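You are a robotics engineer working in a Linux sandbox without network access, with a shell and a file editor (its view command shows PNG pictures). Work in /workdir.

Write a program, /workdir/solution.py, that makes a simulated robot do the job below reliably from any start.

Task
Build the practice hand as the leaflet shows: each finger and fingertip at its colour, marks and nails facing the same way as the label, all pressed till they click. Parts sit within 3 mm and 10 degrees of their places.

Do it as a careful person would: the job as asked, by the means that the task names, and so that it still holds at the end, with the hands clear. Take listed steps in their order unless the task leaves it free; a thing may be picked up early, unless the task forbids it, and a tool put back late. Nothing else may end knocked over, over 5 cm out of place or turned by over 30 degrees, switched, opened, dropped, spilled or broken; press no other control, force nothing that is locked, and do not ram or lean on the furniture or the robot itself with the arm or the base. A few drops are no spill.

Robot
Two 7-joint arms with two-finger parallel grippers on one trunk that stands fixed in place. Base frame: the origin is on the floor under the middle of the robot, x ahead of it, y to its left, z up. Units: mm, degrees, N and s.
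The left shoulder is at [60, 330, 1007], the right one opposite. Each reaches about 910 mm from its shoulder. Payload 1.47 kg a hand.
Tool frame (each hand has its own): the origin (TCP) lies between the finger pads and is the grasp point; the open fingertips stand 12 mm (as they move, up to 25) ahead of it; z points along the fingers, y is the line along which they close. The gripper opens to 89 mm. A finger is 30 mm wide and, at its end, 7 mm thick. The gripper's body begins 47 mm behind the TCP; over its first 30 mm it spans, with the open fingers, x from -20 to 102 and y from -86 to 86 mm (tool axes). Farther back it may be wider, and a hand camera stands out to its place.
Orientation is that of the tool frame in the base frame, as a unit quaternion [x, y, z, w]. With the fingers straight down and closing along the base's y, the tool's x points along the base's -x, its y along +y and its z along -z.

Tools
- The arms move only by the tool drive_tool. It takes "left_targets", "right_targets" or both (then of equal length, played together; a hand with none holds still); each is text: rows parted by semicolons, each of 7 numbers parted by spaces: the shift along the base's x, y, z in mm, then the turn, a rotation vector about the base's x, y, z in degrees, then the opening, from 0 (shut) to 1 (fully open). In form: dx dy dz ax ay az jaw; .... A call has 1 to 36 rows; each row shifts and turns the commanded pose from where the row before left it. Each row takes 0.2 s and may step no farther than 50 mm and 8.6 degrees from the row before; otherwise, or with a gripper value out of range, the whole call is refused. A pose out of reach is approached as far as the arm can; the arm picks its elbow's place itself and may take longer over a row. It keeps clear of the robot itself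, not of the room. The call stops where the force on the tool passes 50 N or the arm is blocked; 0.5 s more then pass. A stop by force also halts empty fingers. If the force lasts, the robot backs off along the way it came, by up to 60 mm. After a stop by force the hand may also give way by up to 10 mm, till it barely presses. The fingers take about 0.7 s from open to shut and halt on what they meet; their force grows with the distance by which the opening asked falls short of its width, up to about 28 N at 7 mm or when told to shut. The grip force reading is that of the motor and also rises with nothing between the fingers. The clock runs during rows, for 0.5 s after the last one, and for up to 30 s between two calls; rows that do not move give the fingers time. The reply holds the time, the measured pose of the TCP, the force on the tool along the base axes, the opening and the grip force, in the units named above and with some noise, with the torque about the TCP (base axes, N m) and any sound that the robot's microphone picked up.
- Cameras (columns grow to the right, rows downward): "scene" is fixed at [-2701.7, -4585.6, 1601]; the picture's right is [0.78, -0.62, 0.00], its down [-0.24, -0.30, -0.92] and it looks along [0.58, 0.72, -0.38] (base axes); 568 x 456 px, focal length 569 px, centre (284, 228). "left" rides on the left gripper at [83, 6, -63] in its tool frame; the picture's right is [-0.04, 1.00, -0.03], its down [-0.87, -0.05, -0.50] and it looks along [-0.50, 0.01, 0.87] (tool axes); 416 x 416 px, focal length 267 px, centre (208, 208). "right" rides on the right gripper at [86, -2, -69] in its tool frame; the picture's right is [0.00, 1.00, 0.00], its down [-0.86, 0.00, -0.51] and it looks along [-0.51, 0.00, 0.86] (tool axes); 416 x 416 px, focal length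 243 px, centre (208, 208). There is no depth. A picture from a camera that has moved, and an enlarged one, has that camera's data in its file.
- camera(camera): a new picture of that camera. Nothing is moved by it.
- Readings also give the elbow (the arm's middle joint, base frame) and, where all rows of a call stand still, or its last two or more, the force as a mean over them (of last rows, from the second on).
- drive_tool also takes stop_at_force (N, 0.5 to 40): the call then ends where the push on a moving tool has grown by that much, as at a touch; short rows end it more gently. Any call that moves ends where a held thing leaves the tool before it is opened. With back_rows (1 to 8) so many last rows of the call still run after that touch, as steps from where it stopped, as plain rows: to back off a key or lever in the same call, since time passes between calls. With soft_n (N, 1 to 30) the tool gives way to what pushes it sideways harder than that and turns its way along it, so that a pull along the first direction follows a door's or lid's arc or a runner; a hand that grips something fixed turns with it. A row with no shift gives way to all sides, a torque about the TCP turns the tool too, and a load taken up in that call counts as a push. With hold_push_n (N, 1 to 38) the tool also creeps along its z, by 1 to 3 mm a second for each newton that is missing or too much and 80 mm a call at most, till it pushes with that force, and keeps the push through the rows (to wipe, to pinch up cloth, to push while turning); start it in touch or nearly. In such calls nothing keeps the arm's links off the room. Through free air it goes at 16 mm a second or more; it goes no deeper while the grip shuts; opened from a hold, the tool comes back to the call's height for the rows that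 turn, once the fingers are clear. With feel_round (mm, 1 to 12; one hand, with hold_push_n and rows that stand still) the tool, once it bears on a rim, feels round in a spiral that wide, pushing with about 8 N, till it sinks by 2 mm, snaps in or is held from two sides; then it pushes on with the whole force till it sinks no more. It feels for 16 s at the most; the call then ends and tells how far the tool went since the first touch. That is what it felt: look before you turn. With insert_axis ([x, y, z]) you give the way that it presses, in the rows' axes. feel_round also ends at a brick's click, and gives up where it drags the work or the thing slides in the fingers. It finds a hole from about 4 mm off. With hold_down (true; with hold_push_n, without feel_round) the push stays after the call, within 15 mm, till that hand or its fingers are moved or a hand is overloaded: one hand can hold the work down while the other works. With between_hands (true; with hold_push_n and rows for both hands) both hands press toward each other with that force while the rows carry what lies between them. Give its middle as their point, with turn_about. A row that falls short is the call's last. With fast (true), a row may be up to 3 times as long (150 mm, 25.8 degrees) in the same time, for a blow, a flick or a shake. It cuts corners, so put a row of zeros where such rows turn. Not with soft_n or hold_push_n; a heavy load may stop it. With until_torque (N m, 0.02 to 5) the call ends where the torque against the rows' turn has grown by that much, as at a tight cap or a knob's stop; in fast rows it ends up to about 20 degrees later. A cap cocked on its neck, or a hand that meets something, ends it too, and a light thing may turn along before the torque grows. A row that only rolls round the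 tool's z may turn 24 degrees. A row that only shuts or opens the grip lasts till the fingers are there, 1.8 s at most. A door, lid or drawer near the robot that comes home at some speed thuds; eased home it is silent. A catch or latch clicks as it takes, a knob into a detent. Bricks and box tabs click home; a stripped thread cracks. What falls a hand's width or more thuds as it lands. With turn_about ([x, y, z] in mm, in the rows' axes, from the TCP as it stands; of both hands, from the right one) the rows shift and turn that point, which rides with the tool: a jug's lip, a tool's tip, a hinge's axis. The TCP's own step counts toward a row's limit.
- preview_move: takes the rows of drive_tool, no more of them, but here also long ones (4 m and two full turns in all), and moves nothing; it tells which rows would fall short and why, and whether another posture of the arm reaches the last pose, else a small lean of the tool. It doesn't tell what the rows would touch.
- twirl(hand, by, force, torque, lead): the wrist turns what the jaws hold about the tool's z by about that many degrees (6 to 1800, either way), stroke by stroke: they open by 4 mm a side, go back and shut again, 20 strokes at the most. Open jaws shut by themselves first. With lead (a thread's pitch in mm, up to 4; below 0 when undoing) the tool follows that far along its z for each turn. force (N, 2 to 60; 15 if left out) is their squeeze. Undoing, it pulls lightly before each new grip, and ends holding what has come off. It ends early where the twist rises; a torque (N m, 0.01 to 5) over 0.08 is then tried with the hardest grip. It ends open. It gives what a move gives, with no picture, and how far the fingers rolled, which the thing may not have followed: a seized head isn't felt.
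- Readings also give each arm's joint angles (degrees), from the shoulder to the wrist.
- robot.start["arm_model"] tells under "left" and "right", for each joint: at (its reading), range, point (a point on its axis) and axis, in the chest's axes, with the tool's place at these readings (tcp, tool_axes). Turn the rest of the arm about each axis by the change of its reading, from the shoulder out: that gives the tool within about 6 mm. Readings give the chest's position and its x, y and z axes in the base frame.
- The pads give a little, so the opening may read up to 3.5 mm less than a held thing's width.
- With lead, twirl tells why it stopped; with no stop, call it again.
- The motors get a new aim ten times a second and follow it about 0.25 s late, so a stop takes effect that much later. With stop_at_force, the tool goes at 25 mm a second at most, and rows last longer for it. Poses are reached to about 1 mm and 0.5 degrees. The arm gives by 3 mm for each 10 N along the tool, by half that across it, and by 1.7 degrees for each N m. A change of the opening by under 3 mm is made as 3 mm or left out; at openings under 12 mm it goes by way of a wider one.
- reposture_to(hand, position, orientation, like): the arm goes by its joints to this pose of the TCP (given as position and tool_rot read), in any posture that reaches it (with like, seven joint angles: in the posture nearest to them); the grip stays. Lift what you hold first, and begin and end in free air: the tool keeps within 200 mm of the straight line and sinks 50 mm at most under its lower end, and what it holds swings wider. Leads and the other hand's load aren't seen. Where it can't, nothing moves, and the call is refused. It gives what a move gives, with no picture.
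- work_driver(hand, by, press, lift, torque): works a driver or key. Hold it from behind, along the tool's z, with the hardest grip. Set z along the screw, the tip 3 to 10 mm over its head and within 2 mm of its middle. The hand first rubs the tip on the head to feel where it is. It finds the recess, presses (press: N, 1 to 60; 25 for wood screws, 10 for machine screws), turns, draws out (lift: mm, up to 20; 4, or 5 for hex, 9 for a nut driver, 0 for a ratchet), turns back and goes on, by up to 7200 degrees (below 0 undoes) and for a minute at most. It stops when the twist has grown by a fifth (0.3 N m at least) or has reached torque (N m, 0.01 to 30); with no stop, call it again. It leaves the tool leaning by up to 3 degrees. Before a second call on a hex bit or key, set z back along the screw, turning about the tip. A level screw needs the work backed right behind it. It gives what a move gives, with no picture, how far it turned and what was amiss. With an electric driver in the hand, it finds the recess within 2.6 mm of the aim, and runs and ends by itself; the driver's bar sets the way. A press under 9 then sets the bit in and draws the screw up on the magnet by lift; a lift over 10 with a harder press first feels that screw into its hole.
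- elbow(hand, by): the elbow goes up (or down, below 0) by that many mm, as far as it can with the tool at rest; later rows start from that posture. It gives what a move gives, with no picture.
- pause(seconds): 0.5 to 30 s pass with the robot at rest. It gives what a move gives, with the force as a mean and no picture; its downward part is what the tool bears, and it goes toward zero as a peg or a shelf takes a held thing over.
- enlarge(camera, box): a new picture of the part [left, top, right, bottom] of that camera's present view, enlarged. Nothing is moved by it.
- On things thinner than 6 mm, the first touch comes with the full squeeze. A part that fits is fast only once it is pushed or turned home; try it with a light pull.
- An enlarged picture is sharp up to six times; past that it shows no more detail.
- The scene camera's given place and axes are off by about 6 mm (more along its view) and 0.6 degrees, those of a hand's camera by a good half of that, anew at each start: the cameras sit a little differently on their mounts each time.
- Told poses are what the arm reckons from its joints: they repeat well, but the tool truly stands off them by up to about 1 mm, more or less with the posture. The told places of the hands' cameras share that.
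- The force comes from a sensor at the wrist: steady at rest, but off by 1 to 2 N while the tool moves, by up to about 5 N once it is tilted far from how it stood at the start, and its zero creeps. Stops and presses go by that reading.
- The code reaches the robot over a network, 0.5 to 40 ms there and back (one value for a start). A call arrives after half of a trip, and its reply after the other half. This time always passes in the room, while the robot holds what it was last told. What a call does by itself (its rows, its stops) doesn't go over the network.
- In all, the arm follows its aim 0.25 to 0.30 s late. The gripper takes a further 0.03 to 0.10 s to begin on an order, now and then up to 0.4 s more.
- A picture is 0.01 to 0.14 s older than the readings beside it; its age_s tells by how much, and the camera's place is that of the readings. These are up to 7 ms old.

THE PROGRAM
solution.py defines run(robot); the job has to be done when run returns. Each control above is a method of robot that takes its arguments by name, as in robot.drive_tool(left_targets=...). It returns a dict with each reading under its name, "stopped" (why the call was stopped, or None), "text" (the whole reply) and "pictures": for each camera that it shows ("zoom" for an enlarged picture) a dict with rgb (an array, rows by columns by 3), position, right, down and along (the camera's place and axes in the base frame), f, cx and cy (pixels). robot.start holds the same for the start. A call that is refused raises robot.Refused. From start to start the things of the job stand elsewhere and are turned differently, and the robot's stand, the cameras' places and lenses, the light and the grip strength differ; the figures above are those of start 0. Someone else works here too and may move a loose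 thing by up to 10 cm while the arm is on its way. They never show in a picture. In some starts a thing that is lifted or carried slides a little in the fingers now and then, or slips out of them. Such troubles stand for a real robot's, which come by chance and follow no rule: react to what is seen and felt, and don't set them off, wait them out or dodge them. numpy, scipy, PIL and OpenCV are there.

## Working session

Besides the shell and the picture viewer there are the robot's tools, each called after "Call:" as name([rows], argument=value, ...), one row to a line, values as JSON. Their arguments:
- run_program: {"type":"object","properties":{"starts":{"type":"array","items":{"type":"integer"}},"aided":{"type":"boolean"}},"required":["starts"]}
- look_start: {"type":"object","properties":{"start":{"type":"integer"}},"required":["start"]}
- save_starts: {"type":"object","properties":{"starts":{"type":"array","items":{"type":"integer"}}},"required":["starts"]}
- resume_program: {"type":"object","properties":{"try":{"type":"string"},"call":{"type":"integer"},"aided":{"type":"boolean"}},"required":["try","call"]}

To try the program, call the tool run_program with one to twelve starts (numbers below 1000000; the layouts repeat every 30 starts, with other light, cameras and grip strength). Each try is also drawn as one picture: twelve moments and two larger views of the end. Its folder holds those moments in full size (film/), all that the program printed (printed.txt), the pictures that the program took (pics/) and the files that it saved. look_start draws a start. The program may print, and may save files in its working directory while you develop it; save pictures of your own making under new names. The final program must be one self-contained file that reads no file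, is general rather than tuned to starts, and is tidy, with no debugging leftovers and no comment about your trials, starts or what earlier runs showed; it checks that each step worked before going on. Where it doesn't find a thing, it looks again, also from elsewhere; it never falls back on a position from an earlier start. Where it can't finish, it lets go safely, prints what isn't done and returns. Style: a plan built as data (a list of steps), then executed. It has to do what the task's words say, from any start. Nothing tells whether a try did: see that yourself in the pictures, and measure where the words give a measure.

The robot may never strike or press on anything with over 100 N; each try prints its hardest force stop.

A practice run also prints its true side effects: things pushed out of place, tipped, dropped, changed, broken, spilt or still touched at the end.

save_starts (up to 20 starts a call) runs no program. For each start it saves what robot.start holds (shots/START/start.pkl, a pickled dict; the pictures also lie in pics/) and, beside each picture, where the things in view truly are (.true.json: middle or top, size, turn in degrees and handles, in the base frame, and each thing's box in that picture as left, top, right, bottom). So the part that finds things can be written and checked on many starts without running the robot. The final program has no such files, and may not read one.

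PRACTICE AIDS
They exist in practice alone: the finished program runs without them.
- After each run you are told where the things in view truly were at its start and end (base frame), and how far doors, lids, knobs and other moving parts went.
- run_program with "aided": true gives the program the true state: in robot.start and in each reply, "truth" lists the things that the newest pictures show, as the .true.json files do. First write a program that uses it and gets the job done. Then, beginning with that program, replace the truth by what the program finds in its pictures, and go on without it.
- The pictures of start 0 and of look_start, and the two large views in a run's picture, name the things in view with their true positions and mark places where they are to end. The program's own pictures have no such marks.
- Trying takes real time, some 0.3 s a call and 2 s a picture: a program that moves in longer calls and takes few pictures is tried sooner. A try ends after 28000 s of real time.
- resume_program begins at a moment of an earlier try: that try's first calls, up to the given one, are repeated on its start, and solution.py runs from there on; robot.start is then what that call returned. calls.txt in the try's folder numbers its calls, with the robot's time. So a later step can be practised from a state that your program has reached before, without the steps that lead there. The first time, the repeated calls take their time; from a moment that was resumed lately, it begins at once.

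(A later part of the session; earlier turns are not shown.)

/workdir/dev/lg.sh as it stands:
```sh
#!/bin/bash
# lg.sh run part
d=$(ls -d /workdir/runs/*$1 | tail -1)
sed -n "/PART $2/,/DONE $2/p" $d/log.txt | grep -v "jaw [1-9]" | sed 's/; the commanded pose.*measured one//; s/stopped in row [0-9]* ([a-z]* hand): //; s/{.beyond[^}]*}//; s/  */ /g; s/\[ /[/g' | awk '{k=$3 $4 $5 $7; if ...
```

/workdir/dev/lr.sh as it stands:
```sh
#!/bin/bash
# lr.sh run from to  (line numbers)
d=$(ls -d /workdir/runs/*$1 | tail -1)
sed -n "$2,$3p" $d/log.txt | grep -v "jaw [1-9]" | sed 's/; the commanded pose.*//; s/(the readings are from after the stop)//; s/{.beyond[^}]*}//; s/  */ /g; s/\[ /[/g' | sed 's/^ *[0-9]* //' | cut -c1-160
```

View /workdir/pics/m.png

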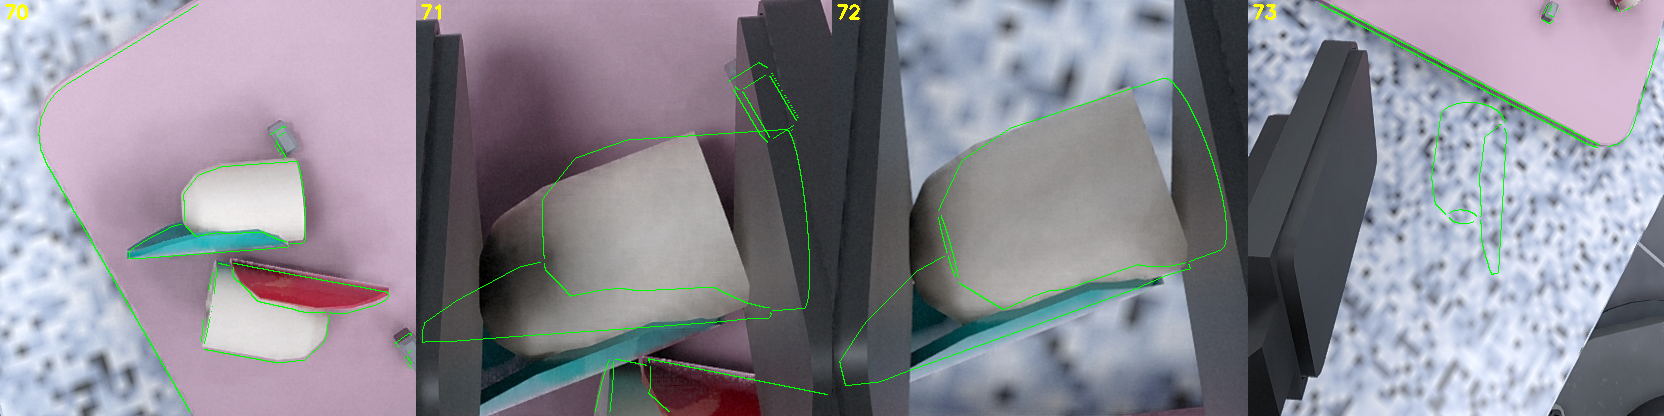

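```bash
cd /workdir && dev/lg.sh 039_start128 "teal finger" | cut -c1-170 | head -40; grep -n "teal tip" runs/039_start128/log.txt | head -12 | cut -c1-200; sed -n '329,342p' runs/039_start128/trace.txt | cut -c1-260
```

```text
245 c95 PART teal finger
245 c95 grip right w17 lean 20 twist -101 padend [-6.9 1.8 40. ] total 6.5
260 c99 see v29 teal finger 0.62 d[-0.1 0. 0.1] r[0.2 0.2 1. ] err[0 -1 -1]
269 c102 feel None off [-0.1 0.4 0.4] F [0.5 -0.1 -0.6]
271 c104 jaw 0 -> 16.3 F [0.4 -0.2 -0.6]
271 c105 inhand v30 0.56 d[-1.2 -0.3 0.1] r[-0.6 0.4 0.8] err[1 -1 -1]
275 c107 next home [681.7 102.3 888.8] z[0 0 100] yaw85 lean 20 twist 35 cam high
284 c109 see v31 stand 0.50 d[-3.8 -1.5 -0.2] r[-0. 0.1 3.7] 
286 c111 inhand v32 0.48 d[-0.1 -0. -0. ] r[-0. -0. 0.1] err[0 0 -1]
286 c111 refine palm d[0.3 0.9 -0.2] r[0.1 0.1 -0. ]
291 c113 feel 9.2 off [0.2 -0.3 9.2] F [0.4 -0.2 -0.4]
294 c114 push 10 moved [0.5 -0.1 -8.6] 0.9deg F [-0.6 -0.9 9.5] op 16.3
297 c115 push 16 moved [-0.2 -0.3 -0.3] 0.7deg F [-1. -1.3 15.5] op 16.3
297 c116 ! ['heard: snap']
301 c116 push 25 moved [-0.7 -0.3 -1.5] 1.1deg F [-1.2 -1.8 25.2] op 16.3
304 c117 push 3 moved [0. 0.7 0.4] 1.9deg F [2.1 0.4 2.6] op 16.3
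307 c119 DONE teal finger
12:   90 c36   see v14 teal tip 0.77  [588.4 -80.  765.1] z[-97  23  -1] yaw-116 err[ 0 -1 -2]
22:   90 c36   see v14 teal tip 0.77  d[ 0.1 -0.1 -0.1] r[-0.1  0.2 -0.4] err[ 0 -1 -2]
245:  771 c322 PART teal tip
248:  785 c326   see v70 teal tip 0.82  d[0.1 0.6 0.3] r[ 0.4 -0.2 -0.1] err[ 0  0 -2]
263:  834 c346   see v73 teal tip -0.37 REJECTED d[ 4.2  1.6 -2.4] r[ 0.8 -5.9 -0.3] err[-205 -126  831]
268:  855 c358   see v77 teal tip -0.44 REJECTED d[-0.8 -0.8  0.1] r[-3.   2.2  2.6] err[-209 -124  830]
269:  855 c358   see v77 teal tip -0.42 REJECTED d[ 3.7  4.8 11. ] r[ 68.3 -68.4 -73.4] err[-208 -123  814]
270:  855 c358   see v77 teal tip -0.44 REJECTED d[-0.8 -0.8  0.1] r[-3.   2.2  2.6] err[-209 -124  830]
271:  855 c358  HUNT teal tip [586.5  10.2 830.9]
272:  870 c364   see v80 teal tip -0.37 REJECTED d[ 1.  -0.1 -0.2] r[-0.2 -2.7 -5. ] err[-208 -124  830]
273:  870 c364   see v80 teal tip -0.35 REJECTED d[ 7.3 -6.1 18.6] r[ 19.7 -79.8 -65.4] err[-213 -118  824]
274:  870 c364   see v80 teal tip -0.37 REJECTED d[ 1.  -0.1 -0.2] r[-0.2 -2.7 -5. ] err[-208 -124  830]
440 drive right [608.7, -276.9, 950.6] [11 23 -3 89 -7 77 -8] [0.9, -0.6, -0.1] 88.3
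442 drive right [596.5, -359.5, 951.8] [ -1  15 -10 102  20  67  21] [0.8, -0.5, -0.2] 88.3
444 drive right [526.0, -286.8, 938.7] [  2 -12   4 144 -23  24 127] [1.0, -0.6, 0.0] 88.3
446 drive right [710.6, -323.2, 951.6] [ -1  24   1  92   2  48 119] [0.8, -0.6, -0.1] 88.3
448 drive right [732.1, -255.0, 945.1] [  5  50  14  48 -26  87  -2] [0.8, -0.7, 0.2] 88.3
450 drive right [686.4, -302.4, 944.4] [-18  24  27  95 -25  52 -60] [0.9, -0.6, 0.1] 88.3
452 drive right [330.3, -419.0, 1120.8] [-38 -37  13 123   7  93 -27] [0.8, -0.7, -0.3] 88.3
453 drive left [580.6, 369.1, 945.1] [  3  11  -1 109 -18  62  -8] [0.2, -1.0, -0.9] 88.8
455 drive left [485.4, 459.9, 917.8] [  12  -16  -32  151   25   18 -108] [0.3, -0.8, -1.2] 88.8
457 repos left [501.1, 448.4, 1097.2] [ -1 -26 -17 131  12  46 -94] [0.5, -0.8, -1.0] 88.8
458 repos left [490.5, 461.4, 1038.2] [-16  -6  -1 112   0  74 -82] [0.2, -1.0, -0.9] 88.8
459 drive left [643.1, 382.3, 944.3] [ 1 36 -4 68 -7 89 40] [0.2, -1.4, -0.8] 88.8
461 drive left [743.0, 388.9, 951.1] [ -3  57   6  35 -17  92 -38] [0.4, -1.1, -0.9] 88.8
463 drive left [727.0, 372.8, 944.1] [ 21  34 -26  82  -4  55 161] [0.4, -1.0, -1.0] 88.8
```

```bash
cd /workdir && awk '$1>=330 && $1<=343' runs/039_start128/trace.txt | cut -c1-260; echo; awk '$1>=478 && $1<=486' runs/039_start128/trace.txt | cut -c1-330; echo; sed -n '336,342p' runs/039_start128/calls.txt | cut -c1-400; dev/lr.sh 039_start128 322 345 | cut -c1-220 | head -40
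```

```text
330 drive right [569.5, -80.4, 787.9] [  11   28   10  118   61   28 -112] [0.6, -0.5, -0.4] 51.3
331 drive right [570.0, -80.4, 788.8] [  11   28   10  118   61   28 -111] [0.3, -0.4, 2.2] 25.3
333 drive right [569.7, -81.0, 803.8] [  11   25    9  119   59   29 -109] [0.7, -0.6, -0.9] 25.3
334 drive right [569.4, -81.6, 829.0] [  12   22    8  119   56   31 -106] [0.6, -0.5, -0.3] 25.3
335 drive right [591.8, 11.8, 813.4] [  20   34    9  102   35   33 -113] [0.9, -0.7, -0.4] 25.3
337 drive right [591.7, 11.8, 833.3] [  20   32    8  102   34   35 -112] [0.6, -0.6, -0.9] 25.3
338 drive right [596.6, 11.5, 852.8] [ 46  38 -18  85  14  56  -8] [-4.4, -3.5, 8.5] 25.3
339 drive right [597.4, 11.5, 850.3] [ 46  37 -18  87  14  54  -8] [-1.0, -2.2, 0.7] 25.3
340 drive right [597.2, 11.4, 850.6] [ 46  37 -18  87  14  54  -8] [-1.6, -2.1, 0.6] 40.7
341 drive right [597.4, 11.3, 882.9] [ 46  36 -18  84  13  59  -7] [0.6, -0.5, -0.5] 40.7
342 drive right [597.8, 11.9, 912.0] [ 46  34 -19  81  12  63  -7] [0.8, -0.7, -0.8] 40.7
343 drive right [330.6, -420.1, 1119.1] [ 30 -44 -29 123 -20  98   6] [0.5, -0.4, -0.1] 40.7

478 drive right [715.4, -534.0, 1022.6] [-30  44  16  49   4  82  60] [0.7, -0.5, 0.0] 88.3
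480 drive right [330.3, -420.6, 1119.8] [-36 -37  11 123   7  93 -27] [0.6, -0.7, 0.0] 88.3
481 drive left [744.6, 466.1, 1007.7] [ -5  49   2  41 -23  86  -3] [0.1, -1.1, -0.7] 88.8
483 drive left [751.2, 441.4, 993.3] [ 10  50 -14  49 -29  81  84] [4.3, -2.3, -7.1] 88.8
484 drive left [328.6, 423.0, 1144.3] [  7 -36 -17 118  -8  98  -6] [0.3, -1.0, -0.8] 88.8
485 drive left [330.0, 419.6, 1120.0] [  7 -38 -16 123 -10  94  -6] [0.1, -1.1, -0.9] 88.8
486 drive right [674.0, -514.2, 908.8] [-35  24  25 106 -58  37  42] [0.3, -0.9, 0.4] 88.3

336 803.7 s enlarge
337 806.2 s drive_tool
338 813.3 s drive_tool
339 814.4 s drive_tool
340 815.8 s drive_tool
341 817.3 s drive_tool
342 820.5 s drive_tool
c460 see v120 teal tip 0.00 REJECTED d[0. 0. 0.] r[0. -0. 0.] err[-209 -124 830]
c460 see v120 teal tip 0.00 REJECTED d[0.3 5.7 1. ] r[19.1 0.3 -8.3] err[-209 -124 830]
c460 see v120 teal tip 0.00 REJECTED d[0. 0. 0.] r[0. -0. 0.] err[-209 -124 830]
c466 see v123 teal tip 0.00 REJECTED d[0. 0. 0.] r[0. -0. 0.] err[-209 -124 830]
c466 see v123 teal tip 0.00 REJECTED d[-0.4 9. 2.7] r[30.9 6.3 -16. ] err[-209 -124 830]
c466 see v123 teal tip 0.00 REJECTED d[0. 0. 0.] r[0. -0. 0.] err[-209 -124 830]
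c473 see v126 teal tip 0.00 REJECTED d[0. 0. 0.] r[0. -0. 0.] err[-209 -124 830]
c473 see v126 teal tip 0.00 REJECTED d[-0.2 -3.6 0.3] r[-11.7 0.8 2.2] err[-209 -124 830]
c473 see v126 teal tip 0.00 REJECTED d[0. 0. 0.] r[0. -0. 0.] err[-209 -124 830]
c479 see v129 teal tip 0.00 REJECTED d[0. 0. 0.] r[0. -0. 0.] err[-209 -124 830]
c479 see v129 teal tip 0.00 REJECTED d[-6. 3.6 1.6] r[-0.1 26.1 -60.8] err[-209 -124 830]
c479 see v129 teal tip 0.00 REJECTED d[0. 0. 0.] r[0. -0. 0.] err[-209 -124 830]
c483 STOP None stopped in row 15 (left hand): the force on the tool passed its limit at 62 N 
c483 push None stopped in row 15 (left hand): the force on the tool passed its limit at 62 N 
c483 SETBACK the left arm did not get there (stopped in row 15 (left hand): the force on the tool passed its limit at 62 N 
c484 SETBACK the left arm did not get there (None)
c491 see v133 teal tip 0.00 REJECTED d[0. 0. 0.] r[0. -0. 0.] err[-209 -124 830]
c491 see v133 teal tip 0.00 REJECTED d[-1.3 -4.2 0.5] r[-14.4 2.9 -13. ] err[-209 -124 830]
c491 see v133 teal tip 0.00 REJECTED d[0. 0. 0.] r[0. -0. 0.] err[-209 -124 830]
```

```bash
cd /workdir && cat src/h_scene.py; cat dev/wrap.py | head -120
```

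```text
# ---------------------------------------------------------------- what is where

FOUND, CONFIRMED, FAINT = 0.4, 0.3, 0.17
CLUTTER_STEP, CLUTTER_TALL, CLUTTER_TOP = 5, 200, 280


def cells(points):
    """Row and column of each point in the zone's maps of square millimetres."""
    at = np.clip(points[..., :2] - ZONE[0] + 0.5, 0, ZONE[1] - ZONE[0] - 1).astype(int)
    return at[..., 0], at[..., 1]


def disc(radius):
    return (norm(lattice(*[range(-int(radius), int(radius) + 1)] * 2)) <= radius).reshape(-1, 2 * int(radius) + 1).astype(np.uint8)


def heights_of(triangles, floor):
    """A map of the zone with the height of whatever is uppermost."""
    heights, tops = np.full((ZONE[1] - ZONE[0]).astype(int), floor, np.float32), triangles[..., 2].max(1)
    corners = np.rint(16 * (triangles[..., :2] - ZONE[0])[..., ::-1]).astype(np.int32, order='C')
    for k in np.argsort(tops):
        cv2.fillConvexPoly(heights, corners[k], max(float(tops[k]), floor), shift=4)
    return heights


class Scene:
    """The table, the known things on it, and the height of all else that stands there."""

    def __init__(self, table):
        self.table, self.things = table, kit()
        self.grid = zone_grid(CLUTTER_STEP, 0)
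        self.clutter = np.full(self.grid.shape[:2], CLUTTER_TOP, np.float32)
        self.bare = np.zeros(self.grid.shape[:2])
        self.litter = np.zeros((ZONE[1] - ZONE[0]).astype(int), np.float32)
        self.inland = self.held = None

    def known(self, but=()):
        return [thing for thing in self.things.values() if thing.pose is not None and thing not in (*but, self.held)]

    def whole(self, thing):
        """This thing and all that it is fitted to, as one."""
        if not thing.fitted:
            return thing
        stand = self.things['stand']
        return replace(stand, shape=Shape([(material, place(invert(stand.pose) @ part.pose, triangles))
                                           for part in self.members(stand) for material, triangles in part.shape.patches]))

    def members(self, thing):
        return [other for other in self.things.values() if other.fitted] if thing.kind == 'stand' else [thing]

    def put(self, thing, T):
        """Notes a thing's new pose. What is fitted to it, or rests on the rack, goes along."""
        if thing.name == 'rack' and thing.pose is not None and max(apart(thing.pose, T)) > 5:
            for part in self.known():
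                if part.round and thing.spans(part.middle):
                    part.pose = T @ invert(thing.pose) @ part.pose
        self.things[thing.name].pose = T
        for part in self.members(thing)[1:]:
            part.pose = part.home

    def ground(self, points):
        """The height of the table, a board or the stand's foot under these points."""
        height = np.full(points.shape[:-1], self.table)
        for thing in self.known():
            if thing.kind == 'board':
                height[thing.spans(points)] = self.table + BOARD_THICKNESS
            elif thing.kind == 'stand':
                height[norm((points - thing.pose[:3, 3])[..., :2]) < FOOT_RADIUS - 2] = self.table + FOOT_HEIGHT
        return height

    def at_hand(self, points, near=None):
        """Whether these points lie over the open part of the table that the arms reach, and near that point if one is given."""
        built_up = cv2.morphologyEx(self.clutter, cv2.MORPH_OPEN, disc(7))[tuple(k // CLUTTER_STEP for k in cells(points))] > CLUTTER_TALL
        return ~built_up & (self.inland[cells(points)] > -25) & (reach_to(points) < 840) & (near is None or norm((points - near)[..., :2]) < 135)

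    def gap(self, thing, poses):
        points = place(poses, thing.hull)
        return (points[..., 2] - (self.table if thing.flat else self.ground(points))).min(-1)

    def depths(self, view, things):
        layers = [render(view, thing.shape, thing.pose)[1] + 5 * (thing.kind == 'board')
                  for thing in things if view.glimpses(thing.middle, thing.shape.radius)]
        return np.min(layers + [np.full(view.size[::-1], NOTHING)], 0)

    def cover(self, view, but):
        """For each pixel, how deep the nearest of the gripper's fingers and the other things lies."""
        hand = render(view, boxes_shape(finger_boxes(view.opening)), view.tool)[1]
        others = self.known(but) + ([] if self.held in but else view.load)
        return np.minimum(cv2.erode(hand, disc(view.f / 160)), self.depths(view, others))

    def covers(self, thing, views):
        """The same for all that may hide this thing in each of the views, glare included."""
        return [self.cover(view, self.members(thing)) * (cv2.erode(view.share[..., MATERIALS.index('glare')], disc(1)) < 128) for view in views]

    def settle(self, thing, T, views, covers, leeway=None, frame=np.eye(3), trust=0, rivals=()):
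        """The best pose near T, and its score. The more T is trusted, the better a farther or turned pose has to be."""
        leeway = leeway or ((12, 12, 1, 0.1, 0.1, 10) if thing.flat else (8, 8, 2, 15, 15, 20))
        wide = 3 + thing.shape.radius / 18
        narrow = (wide / 3, 1.2, 0.7)
        fits = [fit(thing.shape, T, views, covers, leeway, frame, reaches) for reaches in (narrow, (wide, wide, wide / 2, *narrow))]
        if thing.round or not trust:
            turned = fits[1][0] @ spun(range(30, 360, 30) if thing.round else [180])
            rivals = sorted([*turned, *rivals], key=lambda T: -agreement(thing, T, views, covers))
            fits += [fit(thing.shape, rival, views, covers, leeway, frame, (wide / 2, *narrow))
                     for rival in rivals[:1 if len(views) > 1 else 6]]
        scores = np.array([(agreement(thing, T, views, covers) + support) / 2 for T, support in fits])
        best = np.argmax(scores - trust * np.minimum(np.arange(len(fits)), 2))
        return fits[best][0], scores[best]

    def search(self, thing, views, near=None):
        """A thing's likeliest pose and its score: at rest, anywhere or near a point, or askew where it was perched."""
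        solids = [other for other in self.known(self.members(thing)) if not other.flat]
        covers = self.covers(thing, views)
        free = [cover * (self.depths(view, solids) >= NOTHING) for view, cover in zip(views, covers)]
        perched = thing.pose is not None and self.gap(thing, thing.pose) > 4

        def worth(poses):
            total, most = evidence(thing.shape, poses, views, free)
            middles, gap = point(poses, thing.shape.middle), abs(self.gap(thing, poses))
            if perched:
                gap = np.minimum(gap, norm(middles - thing.middle) / 3)
            return total / (most + 1.5 * thing.shape.radius**2) - 0.3 * np.log1p((gap / 15)**2) - ~self.at_hand(middles, near)

        poses, found = guesses(thing, views, free, self, near), [(None, -1)]
        if perched:
            poses = np.concatenate([poses, thing.pose @ pose(RANDOM.normal(0, 4, (900, 3)), turn(RANDOM.normal(0, 25, (900, 3))))])
        poses = climb(thing, poses, worth) if len(poses) else poses
        while len(poses) and len(found) < 5 and (len(found) == 1 or worth(poses[:1])[0] > 0.1):
            middles = point(poses, thing.shape.middle)
            showing = [k for k, view in enumerate(views) if view.glimpses(middles[0], thing.shape.radius)]
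            found.append(self.settle(thing, poses[0], [views[k] for k in showing], [covers[k] for k in showing]))
            poses = poses[norm(place(poses, thing.hull) - place(poses[0], thing.hull)).mean(1) > 0.3 * thing.shape.radius]
        return max(found, key=lambda pair: pair[1])

    def sweep(self, thing):
        """Clears the maps of litter and low clutter where this thing lies."""
        here = cv2.dilate(heights_of(place(thing.pose, thing.shape.corners), 0), disc(12)) > 0
        self.litter[here] = self.clutter[here[::CLUTTER_STEP, ::CLUTTER_STEP] & (self.clutter < CLUTTER_TALL)] = 0

    def accept(self, thing, T, score, least):
        if score > least:
            self.put(thing, T)
            self.sweep(replace(thing, pose=T))
        return score > least

    def find(self, thing, views, near=None):
        """Notes where these views show the thing, and tells whether they do."""
        return self.accept(thing, *self.search(thing, views, near), CONFIRMED if thing.flat else FOUND)

    def confirm(self, thing, views, least=CONFIRMED):
        """Refines the thing's pose, and tells whether it is still about where it was."""
        return self.accept(thing, *self.settle(thing, thing.pose, views, self.covers(thing, views), trust=0.015), least)

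    def locate(self, thing, views, near):
        """Tells whether these views show the thing: plainly where it was, or near that point, or else faintly where it was."""
        if thing.pose is None:
            return self.find(thing, views, near)
        least = CONFIRMED if thing.kind in ('stand', 'palm') else FAINT
        return self.confirm(thing, views, FOUND) or self.find(thing, views, near) or self.confirm(thing, views, least)

    def refine(self, base, views):
        """Refines the pose of a base that has not moved: first as a part of the whole, and then by itself."""
        whole = self.whole(base)
        self.put(whole, fit(whole.shape, self.things[whole.name].pose, views, self.covers(whole, views), (3, 3, 1, 0.3, 0.3, 3),
                            reaches=(2.5, 1.5, 0.9, 0.6))[0])
        if not base.flat:
            base.pose = fit(base.shape, base.pose, views[:1], self.covers(base, views[:1]), (0.6, 0.6, 0.4, 0.5, 0.5, 1.5),
                            reaches=(1.5, 0.9, 0.6), slip=1e-4)[0]

    def take_in(self, views):
        """Finds the table's edge, the big things and the clutter in the first, wide views."""
        for view in views:
            self.carve(view)
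        self.find_table_edge()
        for name in 'rack', 'stand':
            self.find(self.things[name], views)
        if self.find(self.things['palm'], views):
            self.find(self.things['palm board'], views, self.things['palm'].middle)
        for view in views:
            self.carve(view)
        self.find_litter(views)

    def find_litter(self, views):
        """Notes small things that lie where most views don't show the table, and takes them to be as high as they are wide."""
        points, votes = zone_grid(1, self.table + 5), 0
        for view in views:
            plain = view.share[..., [MATERIALS.index('table'), MATERIALS.index('glare')]].max(-1)
            votes += sample(np.float32(1 - plain / 90) * (self.cover(view, ()) >= NOTHING), view.project(points))
        litter = cv2.morphologyEx(np.uint8((votes > 1.3) & (self.inland > 10)), cv2.MORPH_OPEN, disc(1.5))
        litter = cv2.morphologyEx(litter, cv2.MORPH_CLOSE, disc(9))
        self.litter = np.minimum(2.5 * cv2.distanceTransform(litter, cv2.DIST_L2, 3), 40)
        for thing in self.known():
            self.sweep(thing)

    def note_litter(self, centre):
        self.litter[norm(zone_grid(1, centre[2]) - centre) < 15] = 30

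    def carve(self, view):
        """Clears the clutter map wherever the view looks through to the table or to a known thing."""
        pixels = lattice(*map(range, view.size)).reshape(*view.size, 2).swapaxes(0, 1)
        depth = (view.on_level(pixels, self.table) - view.eye) @ view.camera[:3, 2]
        hand = self.cover(view, self.known()) < NOTHING
        bare = cv2.blur(view.share[..., MATERIALS.index('table')], window(view, self.table, 7).shape) > 150
        plain = bare & ~hand
        for thing in self.known():
            face, near = render(view, thing.shape, thing.pose)
            front = (face >= 0) & (near < depth)
            plain[front], bare[front], depth[front] = True, False, near[front]
        plain = cv2.morphologyEx(plain.astype(np.uint8), cv2.MORPH_CLOSE, window(view, self.table, 7))
        # Fine print is speckled too, but only in narrow patches.
        plain &= cv2.dilate(cv2.erode(plain, window(view, self.table, 32)), window(view, self.table, 70))
        depth = np.where((plain > 0) & ~hand, depth, 0).astype(np.float32)
        for height in range(0, CLUTTER_TOP, 8):
            points = self.grid + (self.table + height) * UP
            ahead = (points - view.eye) @ view.camera[:3, 2]
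            clear = (ahead > 20) & (sample(depth, view.project(points)) > ahead - 8)
            self.clutter[clear] = np.minimum(self.clutter[clear], height)
        self.bare += sample(np.where(bare, 1, plain - 1.0).astype(np.float32) * ~hand, view.project(self.grid + self.table * UP))

    def find_table_edge(self):
        """Notes, for each place in the zone, how far it lies behind the table's front edge."""
        votes, best = np.sign(self.bare).ravel(), []
        for direction in heading(np.arange(-40.0, 41)):
            along = self.grid.reshape(-1, 3) @ direction
            order = np.argsort(-along)
            behind = np.cumsum(np.where(votes > 0, 1, 0.4 * votes)[order])
            best.append((behind.max(), along[order][behind.argmax()], direction))
        _, edge, direction = max(best, key=lambda entry: entry[0])
        self.inland = (zone_grid(1, 0) @ direction - edge).astype(np.float32)
        self.clutter[self.grid @ direction < edge + 12] = 0

    def relief(self, but=()):
        """A map of the height of everything on the table, but for those things."""
        things = self.known(but)
        triangles = [place(thing.pose, thing.shape.corners) for thing in things]
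        triangles += [place(thing.pose, PALM_POST.corners) for thing in things if thing.name == 'palm board']
        heights = heights_of(np.concatenate(triangles), self.table)
        clutter = cv2.morphologyEx(cv2.medianBlur(self.clutter, 3), cv2.MORPH_CLOSE, disc(2.5))
        clutter = cv2.resize(clutter, heights.shape[::-1], interpolation=cv2.INTER_NEAREST)
        return np.maximum(heights, self.table + np.maximum(clutter, self.litter), dtype=np.float32)


# ================= DEV WRAPPER
import pickle, time, traceback, os, resource
_print=print; _seen=set()
def print(*a,**k):
    if 'file' in k or str(a) not in _seen: _print(*a,**k)
    if 'file' not in k: _seen.add(str(a))
np.set_printoptions(precision=1,suppress=True,linewidth=200)
Arms.force=lambda s,side: np.array(s.reading[side+'_wrist_force'])
_L=open('log.txt','w'); _TR=open('trace.txt','w'); _B=[None]; _N=[0,0]
def log(*a): print('%5.0f c%d'%(_B[0].arms.reading['t'],_N[1]),*a,file=_L,flush=True)
def _p(T): return 'None' if T is None else '%s z%s yaw%.0f'%(T[:3,3],(T[:3,2]*100).round().astype(int),bearing(T[:3,0]))
def _d(A,B): D=invert(A)@B; return 'd%s r%s'%(D[:3,3],rotvec(D[:3,:3]))
def _wrap(cls,name,after=None,before=None):
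    f=getattr(cls,name)
    def g(self,*a,**k):
        b=before(self,*a,**k) if before else None
        r=f(self,*a,**k)
        if after: after(self,r,b,*a,**k)
        return r
    g.__name__=name; setattr(cls,name,g)
class _Count:
    def __init__(s,r): s.r=r; s.start=r.start; s.Refused=r.Refused
    def __getattr__(s,n):
        def g(**k):
            try: r=getattr(s.r,n)(**k)
            except s.Refused as e: log('   REFUSED',n,str(e)[:200],np.round(k.get('like',0))); raise
            _N[1]+=1
            h=[l for l in r['text'].splitlines() if 'heard' in l or 'reach' in l]
            if h: log('   !',str(h)[:200])
            if n in('drive_tool','reposture_to'):
                sd='left' if 'left_targets' in k or k.get('hand')=='left' else 'right'
                print(_N[1],n[:5],sd,r[sd+'_position'],np.round(r[sd+'_joint angles']).astype(int),r[sd+'_wrist_force'],r[sd+'_opening'],file=_TR,flush=True)
            if n=='reposture_to' and _N[1]>8: log('   REPOSTURE',np.round(k['like']).astype(int),'got',np.round(r[sd+'_joint angles']).astype(int),r[sd+'_position'],r['stopped'] or '')
            if n=='enlarge': _T.clear(); _T.update({t['name']:t for t in (r.get('truth') or []) if isinstance(t,dict) and 'name' in t})
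            if n=='drive_tool' and r['stopped'] and k.get('stop_at_force')!=3.5: log('   STOP',k.get('stop_at_force'),r['stopped'][:150])
            return r
        return g
_T={}
_TN={'rack':'pink parts board','stand':'practice hand stand','palm':'plastic palm','red finger':'plastic thumb','yellow finger':'plastic index finger','teal finger':'plastic long finger','purple finger':'plastic ring finger','pink finger':'plastic little finger',**{c+' tip':c+' fingertip' for c in COLOURS}}
def _err(th,T):
    t=_T.get(_TN.get(th.name))
    try: return '' if t is None or T is None or th.kind=='stand' else 'err%s'%(point(T,th.shape.middle)-t['centre']).round().astype(int)
    except Exception: return ''
def _init(self,r,b,robot): _B[0]=self; self.arms.robot=_Count(robot)
_wrap(Explorer,'__init__',_init)
def _state():
    B=_B[0]; S=B.scene
    return dict(table=S.table,things={n:(t.pose,t.fitted) for n,t in S.things.items()},held=S.held and S.held.name,hold=B.hold and (B.hold.side,B.hold.grip.pose,B.hold.grip.width),
        clutter=S.clutter.astype(np.int16),litter=cv2.imencode('.png',S.litter.astype(np.uint8))[1],inland=(S.inland[0,0],S.inland[100,0],S.inland[0,100]),white=B.white,correction=B.arms.correction,mount=B.arms.mount,busy=B.busy,call=_N[1],jaw=B.arms.jaw,
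        lens={s:(v.f,v.centre) for s,v in B.arms.lens.items()})
def _pic(self,v,b,*a):
    _N[0]+=1; v.n=_N[0]
    d=dict(side=v.side,tool=v.tool,opening=v.opening,pic=dict(rgb=v.rgb,f=v.f,cx=v.centre[0]+.5,cy=v.centre[1]+.5,position=v.told[:3,3],along=v.told[:3,2],right=v.told[:3,0]))
    d['truth']=dict(_T)
    if _B[0].scene: d['state']=_state()
    pickle.dump(d,open('v%03d.pkl'%v.n,'wb'))
_wrap(Arms,'picture',_pic)
_wrap(Scene,'accept',lambda s,r,b,th,T,q,l: log('  see v%d'%_N[0],th.name,'%.2f'%q,'' if r else 'REJECTED',_d(b,T) if b is not None and T is not None else _p(T),_err(th,T)),lambda s,th,T,q,l: th.pose)
_wrap(Scene,'settle',lambda s,r,b,th,T,*a,**k: th is s.held and log('  inhand v%d %.2f'%(_N[0],r[1]),_d(T,r[0]),_err(th,r[0])))
_wrap(Scene,'refine',lambda s,r,b,base,v: log('  refine',base.name,_d(b,base.pose)),lambda s,base,v: base.pose)
def _lean(T): return 'lean %.0f'%norm(lean_and_yaw(T)[0])
_wrap(Route,'first_grip',lambda s,r,b,*a: log(' grip',r[0],'w%.0f'%r[1].width,_lean(s.stops[0]@r[1].pose),'twist %.0f'%twist(r[0],s.stops[0]@r[1].pose),'padend',point(r[1].pose,25*UP),'total %.1f'%(s.take[0]+s.onward).min()))
_wrap(Route,'next_stop',lambda s,r,b,side,g,*a: log(' next',r[0],_p(r[1]),_lean(r[1]@g.pose),'twist %.0f'%twist(side,r[1]@g.pose),'cam','low' if (r[1]@g.pose)[2,0]<0 else 'high'))
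_wrap(Builder,'feel_down',lambda s,r,b,side,T,**k: log('  feel',None if r is None else round(r,1),k,'off',(s.arms.tool(side)-T)[:3,3],'F',s.arms.force(side)))
_wrap(Arms,'set_jaw',lambda s,r,b,side,o: log('  jaw %.0f -> %.1f'%(o,r),'F',s.force(side)))
_wrap(Arms,'drive',lambda s,r,b,side,*a,**k: ('hold_push_n' in k or r and 'stop_at_force' not in k) and log('  push',k.get('hold_push_n'),r or '','moved',(s.tool(side)-b)[:3,3],'%.1fdeg'%apart(b,s.tool(side))[1],'F',s.force(side),'op',s.opening(side)),lambda s,side,*a,**k: s.tool(side))
_wrap(Explorer,'hunt',None,lambda s,th,c: log(' HUNT',th.name,c))
_wrap(Builder,'fit_part',lambda s,r,b,n: log('DONE',n),lambda s,n: (log('PART',n),pickle.dump(_state(),open('s_%s.pkl'%n.replace(' ','_'),'wb'))))
_wrap(Builder,'push',lambda s,r,b,k: log(' PUSHED',k.thing.name,k.by,r))
_wrap(Setback,'__init__',lambda s,r,b,m: log('SETBACK',m))
_run=run
def run(robot):
    t=time.time()
    try: _run(robot)
    except Exception: print(traceback.format_exc()[-900:])
    print('real %.0fs cpu %.0fs %.0fMB'%(time.time()-t,time.process_time(),resource.getrusage(0).ru_maxrss/1e3))
```

```bash
cd /workdir && export OMP_NUM_THREADS=1 && cat dev/lib.py | head -70; cat src/a_geom.py | sed -n 1,216p
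```

```text
import glob, sys, pickle, time, os
sys.path.insert(0,'/workdir/dev')
_src=''.join(open(f).read() for f in sorted(glob.glob('/workdir/src/*.py')))
open(f'/tmp/cat_{os.getpid()}.py','w').write(_src)
exec(compile(_src,f'/tmp/cat_{os.getpid()}.py','exec'))
from ds import load, save
np.set_printoptions(precision=2,suppress=True,linewidth=170)
STARTS=list(range(10))+list(range(40,50))
def mkviews(d):
    out=[]
    for p in d['pics']:
        v=View(p['pic'],p['side'],p['tool'],p['opening']); v.name=p['name']; out.append(v)
    return out
def prep(s,cal=True):
    d=load(s); V=mkviews(d); z=d['truth']['practice hand stand']['foot_top_z'][0]
    Z=[v for v in V if v.name!='start' and (v.name!='wide' or s>=10)]
    W={sd:table_colour([v for v in Z if v.side==sd and not v.name.startswith('close')],z) for sd in SIDES}
    W0={sd:table_colour([v for v in V if v.side==sd and v.name=='wide'],z) for sd in SIDES}
    if cal:
        c,z=pickle.load(open('/workdir/dev/cal.pkl','rb'))[s]
        for v in V: v.camera=v.told@c[v.side]
    for v in V[2:]: classified(v,(W if v in Z else W0)[v.side],z)
    return d['truth'],V[2:],z
PAL=np.array([(255,0,0),(255,220,0),(0,200,180),(150,0,255),(255,0,200),(255,255,200),(0,90,255),(0,200,0),(0,0,0),(0,0,0),(0,0,0),(70,70,70),(0,0,0)],float)
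def shares(v): return (v.share/255@PAL[:v.share.shape[2]]).clip(0,255).astype(np.uint8)
def fingers(o): return boxes_shape(finger_boxes(o))
FAR=np.full((416,416),1e5)
def draw(view,items,scale=2,crop=None,gamma=0.75):
    im=cv2.resize((255*(view.rgb/255)**gamma).astype(np.uint8),None,fx=scale,fy=scale,interpolation=cv2.INTER_CUBIC); pts=[]
    for sh,T in items:
        o=outline(view,sh,T,FAR,3000)
        for p in o.at: im[int((p[1]+.5)*scale),int((p[0]+.5)*scale)]=(0,255,0); 
        pts.append(o.at)
    if crop:
        pts=np.concatenate(pts)
        if len(pts)<5: return np.zeros((crop,crop,3),np.uint8)
        c=(pts.min(0)+pts.max(0))/2*scale; c=np.clip(c,crop/2,416*scale-crop/2).astype(int)-crop//2
        im=im[c[1]:c[1]+crop,c[0]:c[0]+crop]
    return im
TN={'leaflet':'practice hand leaflet','rack':'pink parts board','stand':'practice hand stand','palm':'plastic palm','palm board':'grey parts board','red finger':'plastic thumb','yellow finger':'plastic index finger','teal finger':'plastic long finger','purple finger':'plastic ring finger','pink finger':'plastic little finger',**{c+' tip':c+' fingertip' for c in COLOURS}}
TRUTHS=pickle.load(open('/workdir/dev/truths.pkl','rb'))
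def truth(s): return TRUTHS[s%30 if s%30<10 else s%30+30]
def inst(s): return pickle.load(open(f'/workdir/dev/inst_{s%30 if s%30<10 else s%30+30}.pkl','rb'))
def wide(s):
    f=sorted(glob.glob(f'/workdir/runs/01[79]_start{s}/data.pkl'))[-1]
    V=[v for v in mkviews(pickle.load(open(f,'rb'))) if v.name=='wide']
    cf=f'/tmp/cal_{s}.pkl'
    for sd in SIDES:
        own=[v for v in V if v.side==sd]; W=table_colour(own,760)
        for v in own: classified(v,W,760)
    if not os.path.exists(cf): r=calibrate(V,760); pickle.dump(r,open(cf,'wb'))
    c,z=pickle.load(open(cf,'rb'))
    for v in V: v.camera=v.told@c[v.side]
    return V,z
def show_relief(S):
    h=S.relief()-S.table
    im=cv2.applyColorMap((np.sqrt(h.clip(0,280)/280)*255).astype(np.uint8),cv2.COLORMAP_TURBO)[...,::-1].copy()
    im[abs(S.inland)<1.5]=255
    return cv2.resize(im[::-1,::-1],None,fx=.5,fy=.5,interpolation=cv2.INTER_AREA)
def rundir(r):
    return sorted(glob.glob(f'/workdir/runs/{r}*'))[-1] if '_' in r else sorted(glob.glob(f'/workdir/runs/*_start{r}'))[-1]
def scene_of(st):
    S=Scene(st['table'])
    for n,(T,f) in st['things'].items():
        if n in S.things: S.things[n].pose,S.things[n].fitted=T,f
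    S.held=st['held'] and S.things[st['held']]; S.clutter=st['clutter'].astype(np.float32)
    if 'litter' in st: S.litter=cv2.imdecode(st['litter'],0).astype(np.float32)
    a,b,c=st['inland']; g=lattice(*map(range,(ZONE[1]-ZONE[0]).astype(int))).reshape(*(ZONE[1]-ZONE[0]).astype(int),2)
    S.inland=(a+g[...,0]*(b-a)/100+g[...,1]*(c-a)/100).astype(np.float32)
    return S
"""Builds the practice hand: palm on the stand, then the fingers, then the fingertips.

Lengths are in mm, angles in degrees, forces in N. Poses are 4 x 4 matrices.
Every part has its own frame: z runs up along it, and its mark or nail faces -y.
"""
from contextlib import suppress
from copy import copy
from dataclasses import dataclass, replace
from functools import cache
from itertools import combinations, islice, product

import cv2
import numpy as np
from scipy import ndimage
from scipy.optimize import least_squares
from scipy.spatial.transform import Rotation

cv2.setNumThreads(1)
RANDOM = np.random.default_rng(0)


# ---------------------------------------------------------------- geometry

EX, EY, UP = np.eye(3)
TOOL_DOWN = np.diag([1.0, -1.0, -1.0])


def norm(v):
    return np.linalg.norm(v, axis=-1)


def unit(v):
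    v = np.asarray(v, float)
    return v / (norm(v)[..., None] + 1e-12)


def heading(degrees):
    a = np.radians(degrees)
    return np.stack([np.cos(a), np.sin(a), np.zeros_like(a)], -1)


def bearing(v):
    return np.degrees(np.arctan2(v[..., 1], v[..., 0]))


def turn(rotvec):
    """The rotation matrix of a rotation vector given in degrees."""
    return Rotation.from_rotvec(np.asarray(rotvec, float), degrees=True).as_matrix()


def rotvec(R):
    return Rotation.from_matrix(R).as_rotvec(degrees=True)


def axes(z, x):
    """The frame whose z is given and whose x lies as near to the given one as it can."""
    z = unit(z)
    x = unit(x - z * np.sum(z * x, -1, keepdims=True))
    z = np.broadcast_to(z, x.shape)
    return np.stack([x, np.cross(z, x), z], -1)


def pose(p=(0, 0, 0), R=np.eye(3)):
    p, R = np.asarray(p, float), np.asarray(R, float)
    T = np.zeros(np.broadcast_shapes(p.shape[:-1], R.shape[:-2]) + (4, 4))
    T[..., :3, :3], T[..., :3, 3], T[..., 3, 3] = R, p, 1
    return T


def spun(degrees, p=(0, 0, 0)):
    """Poses that are turned about z alone."""
    return pose(p, turn(np.asarray(degrees, float)[..., None] * UP))


def invert(T):
    R = np.swapaxes(T[..., :3, :3], -1, -2)
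    return pose(-(R @ T[..., :3, 3:])[..., 0], R)


def place(T, points):
    """Points (n, 3) of a frame, carried by its pose or poses."""
    return np.asarray(points, float) @ np.swapaxes(T[..., :3, :3], -1, -2) + T[..., None, :3, 3]


def point(T, p):
    return place(T, [p])[..., 0, :]


def shifted(T, by):
    return pose(T[..., :3, 3] + by, T[..., :3, :3])


def apart(A, B):
    """Distance and angle between two poses."""
    return norm(A[:3, 3] - B[:3, 3]), norm(rotvec(A[:3, :3].T @ B[:3, :3]))


def halfway(A, B):
    return pose((A + B)[:3, 3] / 2, A[:3, :3] @ turn(rotvec(A[:3, :3].T @ B[:3, :3]) / 2))


def lattice(*ranges):
    return np.stack(np.meshgrid(*ranges, indexing='ij'), -1).reshape(-1, len(ranges)).astype(float)


# ---------------------------------------------------------------- the arms

SIDES = ('left', 'right')
OTHER = {'left': 'right', 'right': 'left'}
SHOULDER = {'left': np.array([60.0, 330, 1007]), 'right': np.array([60.0, -330, 1007])}
MIRROR = {'left': np.array([-1, 1, -1, 1, -1, 1, -1]), 'right': np.ones(7)}
UPPER_ARM, UPPER_BEND = np.hypot(52.5, 293), np.arctan2(52.5, 293)
FOREARM, FORE_BEND = np.hypot(77.5, 342.5), np.arctan2(77.5, 342.5)
STRAIGHT_ELBOW = np.degrees(UPPER_BEND + FORE_BEND)
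TOOL_LENGTH, WRIST_OFFSET = 247, 76
JOINT_AXES, JOINT_ZEROS = (UP, EY, UP, EY, -UP, EY, -UP), (0, 0, 0, 180, 0, 0, 0)
LINKS = (0, 0, 0), (0, 0, 0), (52.5, 0, 293), (77.5, 0, 0), (0, 0, -342.5), (WRIST_OFFSET, 0, 0), (0, 0, -TOOL_LENGTH)
FULL_OPENING = 89


def tool_poses(side, joints):
    T = pose(SHOULDER[side])
    for axis, link, angles in zip(JOINT_AXES, LINKS, (joints * MIRROR[side] - JOINT_ZEROS).T):
        T = T @ pose(R=turn(angles[:, None] * axis)) @ pose(link)
    return T @ pose(R=TOOL_DOWN)


def wrist_tipping(joints):
    """Whether the wrist is nearly straight or bent back, so that it may flip as the tool turns."""
    return (joints[..., 5] < 20) | (abs(joints[..., 4]) > 100)


@dataclass
class Posture:
    """Elbow-up postures for a stack of tool poses."""
    joints: np.ndarray
    spare: np.ndarray
    twist: np.ndarray
    wrist: np.ndarray
    forearm: np.ndarray

    def ease(self, grace=0):
        """How far each posture is from a stretched arm, a folded one or the last joint's end; below 0 is out."""
        return grace + np.min([self.spare - 2 + 6 * grace, 2 * (160 - abs(self.twist)), 3 * (160 - self.joints[:, 3])], 0)


def posture(side, T):
    T = T.reshape(-1, 4, 4)
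    x, z = T[:, :3, 0], T[:, :3, 2]
    flange = T[:, :3, 3] - TOOL_LENGTH * z - SHOULDER[side]
    fore = unit(flange * [1, 1, 0]) - 0.3 * UP
    for _ in range(6):
        outward = unit(fore - z * np.sum(fore * z, 1)[:, None])
        wrist = flange - WRIST_OFFSET * outward
        span = np.clip(norm(wrist), 120, UPPER_ARM + FOREARM - 0.01)
        lean = np.arctan2(norm(wrist[:, :2]), wrist[:, 2])
        upper = lean - UPPER_BEND - np.arccos((UPPER_ARM**2 + span**2 - FOREARM**2) / (2 * UPPER_ARM * span))
        lower = lean + FORE_BEND + np.arccos((FOREARM**2 + span**2 - UPPER_ARM**2) / (2 * FOREARM * span))
        radial = unit(wrist * [1, 1, 0])
        fore = radial * np.sin(lower)[:, None] + UP * np.cos(lower)[:, None]

    def angle(a, b, about):
        return np.arctan2(np.sum(np.cross(a, b) * about, 1), np.sum(a * b, 1))

    joints = np.stack([np.arctan2(wrist[:, 1], wrist[:, 0]), upper, 0 * upper, lower - upper,
                       angle(np.cross(UP, radial), np.cross(outward, z), fore),
                       np.arccos(np.clip(np.sum(fore * z, 1), -1, 1)), angle(outward, x, z)], 1)
    return Posture(np.degrees(joints) * MIRROR[side], UPPER_ARM + FOREARM - norm(wrist), twist(side, T),
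                   wrist + SHOULDER[side], fore)


def lean_and_yaw(T):
    """A tool's turn as a yaw about the vertical, followed by a lean from pointing straight down."""
    axis = np.cross(-UP, T[..., :3, 2])
    lean = unit(axis) * np.degrees(np.arctan2(norm(axis), -T[..., 2, 2]))[..., None]
    return lean, bearing((turn(-lean) @ T[..., :3, :3])[..., 0])


def twist(side, T):
    """The tool's yaw against the arm that reaches out to it."""
    return (lean_and_yaw(T)[1] - bearing(T[..., :3, 3] - SHOULDER[side]) + 180) % 360 - 180


def glide(side, A, B, step):
    """Tool poses along the straight line from A to B, rolling the way that the last joint allows."""
    ends = np.array([A, B])
    lean, yaw = lean_and_yaw(ends)[0], twist(side, ends) + bearing(ends[:, :3, 3] - SHOULDER[side])
    ends = np.column_stack([ends[:, :3, 3], lean, yaw])
    change = ends[1] - ends[0]
    count = np.ceil(max(1, norm(change[:3]) / step, (norm(change[3:6]) + abs(change[6])) / 8.2))
    way = ends[0] + np.arange(1, count + 1)[:, None] / count * change
    return within_reach(side, pose(way[:, :3], turn(way[:, 3:6]) @ turn(way[:, 6:] * UP) @ TOOL_DOWN))


def reach_to(points):
    """How far out from the nearer shoulder these points lie."""
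    return np.min([norm((points - shoulder)[..., :2]) for shoulder in SHOULDER.values()], 0)


def within_reach(side, T):
    """These tool poses, where the arm falls short of them leaned back toward the shoulder, and drawn in a little."""
    for _ in range(20):
        lack = np.maximum(2 - posture(side, T).spare, 0).reshape(*T.shape[:-2], 1)
        if lack.max() < 0.05:
            break
        inward = lack * unit(SHOULDER[side] - point(T, -TOOL_LENGTH * UP))
        lean = np.degrees(0.9 * np.cross(inward, T[..., :3, 2]) / TOOL_LENGTH)
        T = pose(T[..., :3, 3] + inward * [0.1, 0.1, 0], turn(lean) @ T[..., :3, :3])
    return T


def drawn_in(side, T):
    """An easy pose near this one: higher, nearer the shoulder, and with the tool straight down."""
    out = (T[:3, 3] - SHOULDER[side]) * [1, 1, 0]
    yaw = bearing(out) + np.clip(twist(side, T), -140, 140)
    return pose(T[:3, 3] + unit(out) * (np.clip(norm(out), 450, 620) - norm(out)) + 40 * UP, turn(yaw * UP) @ TOOL_DOWN)
```

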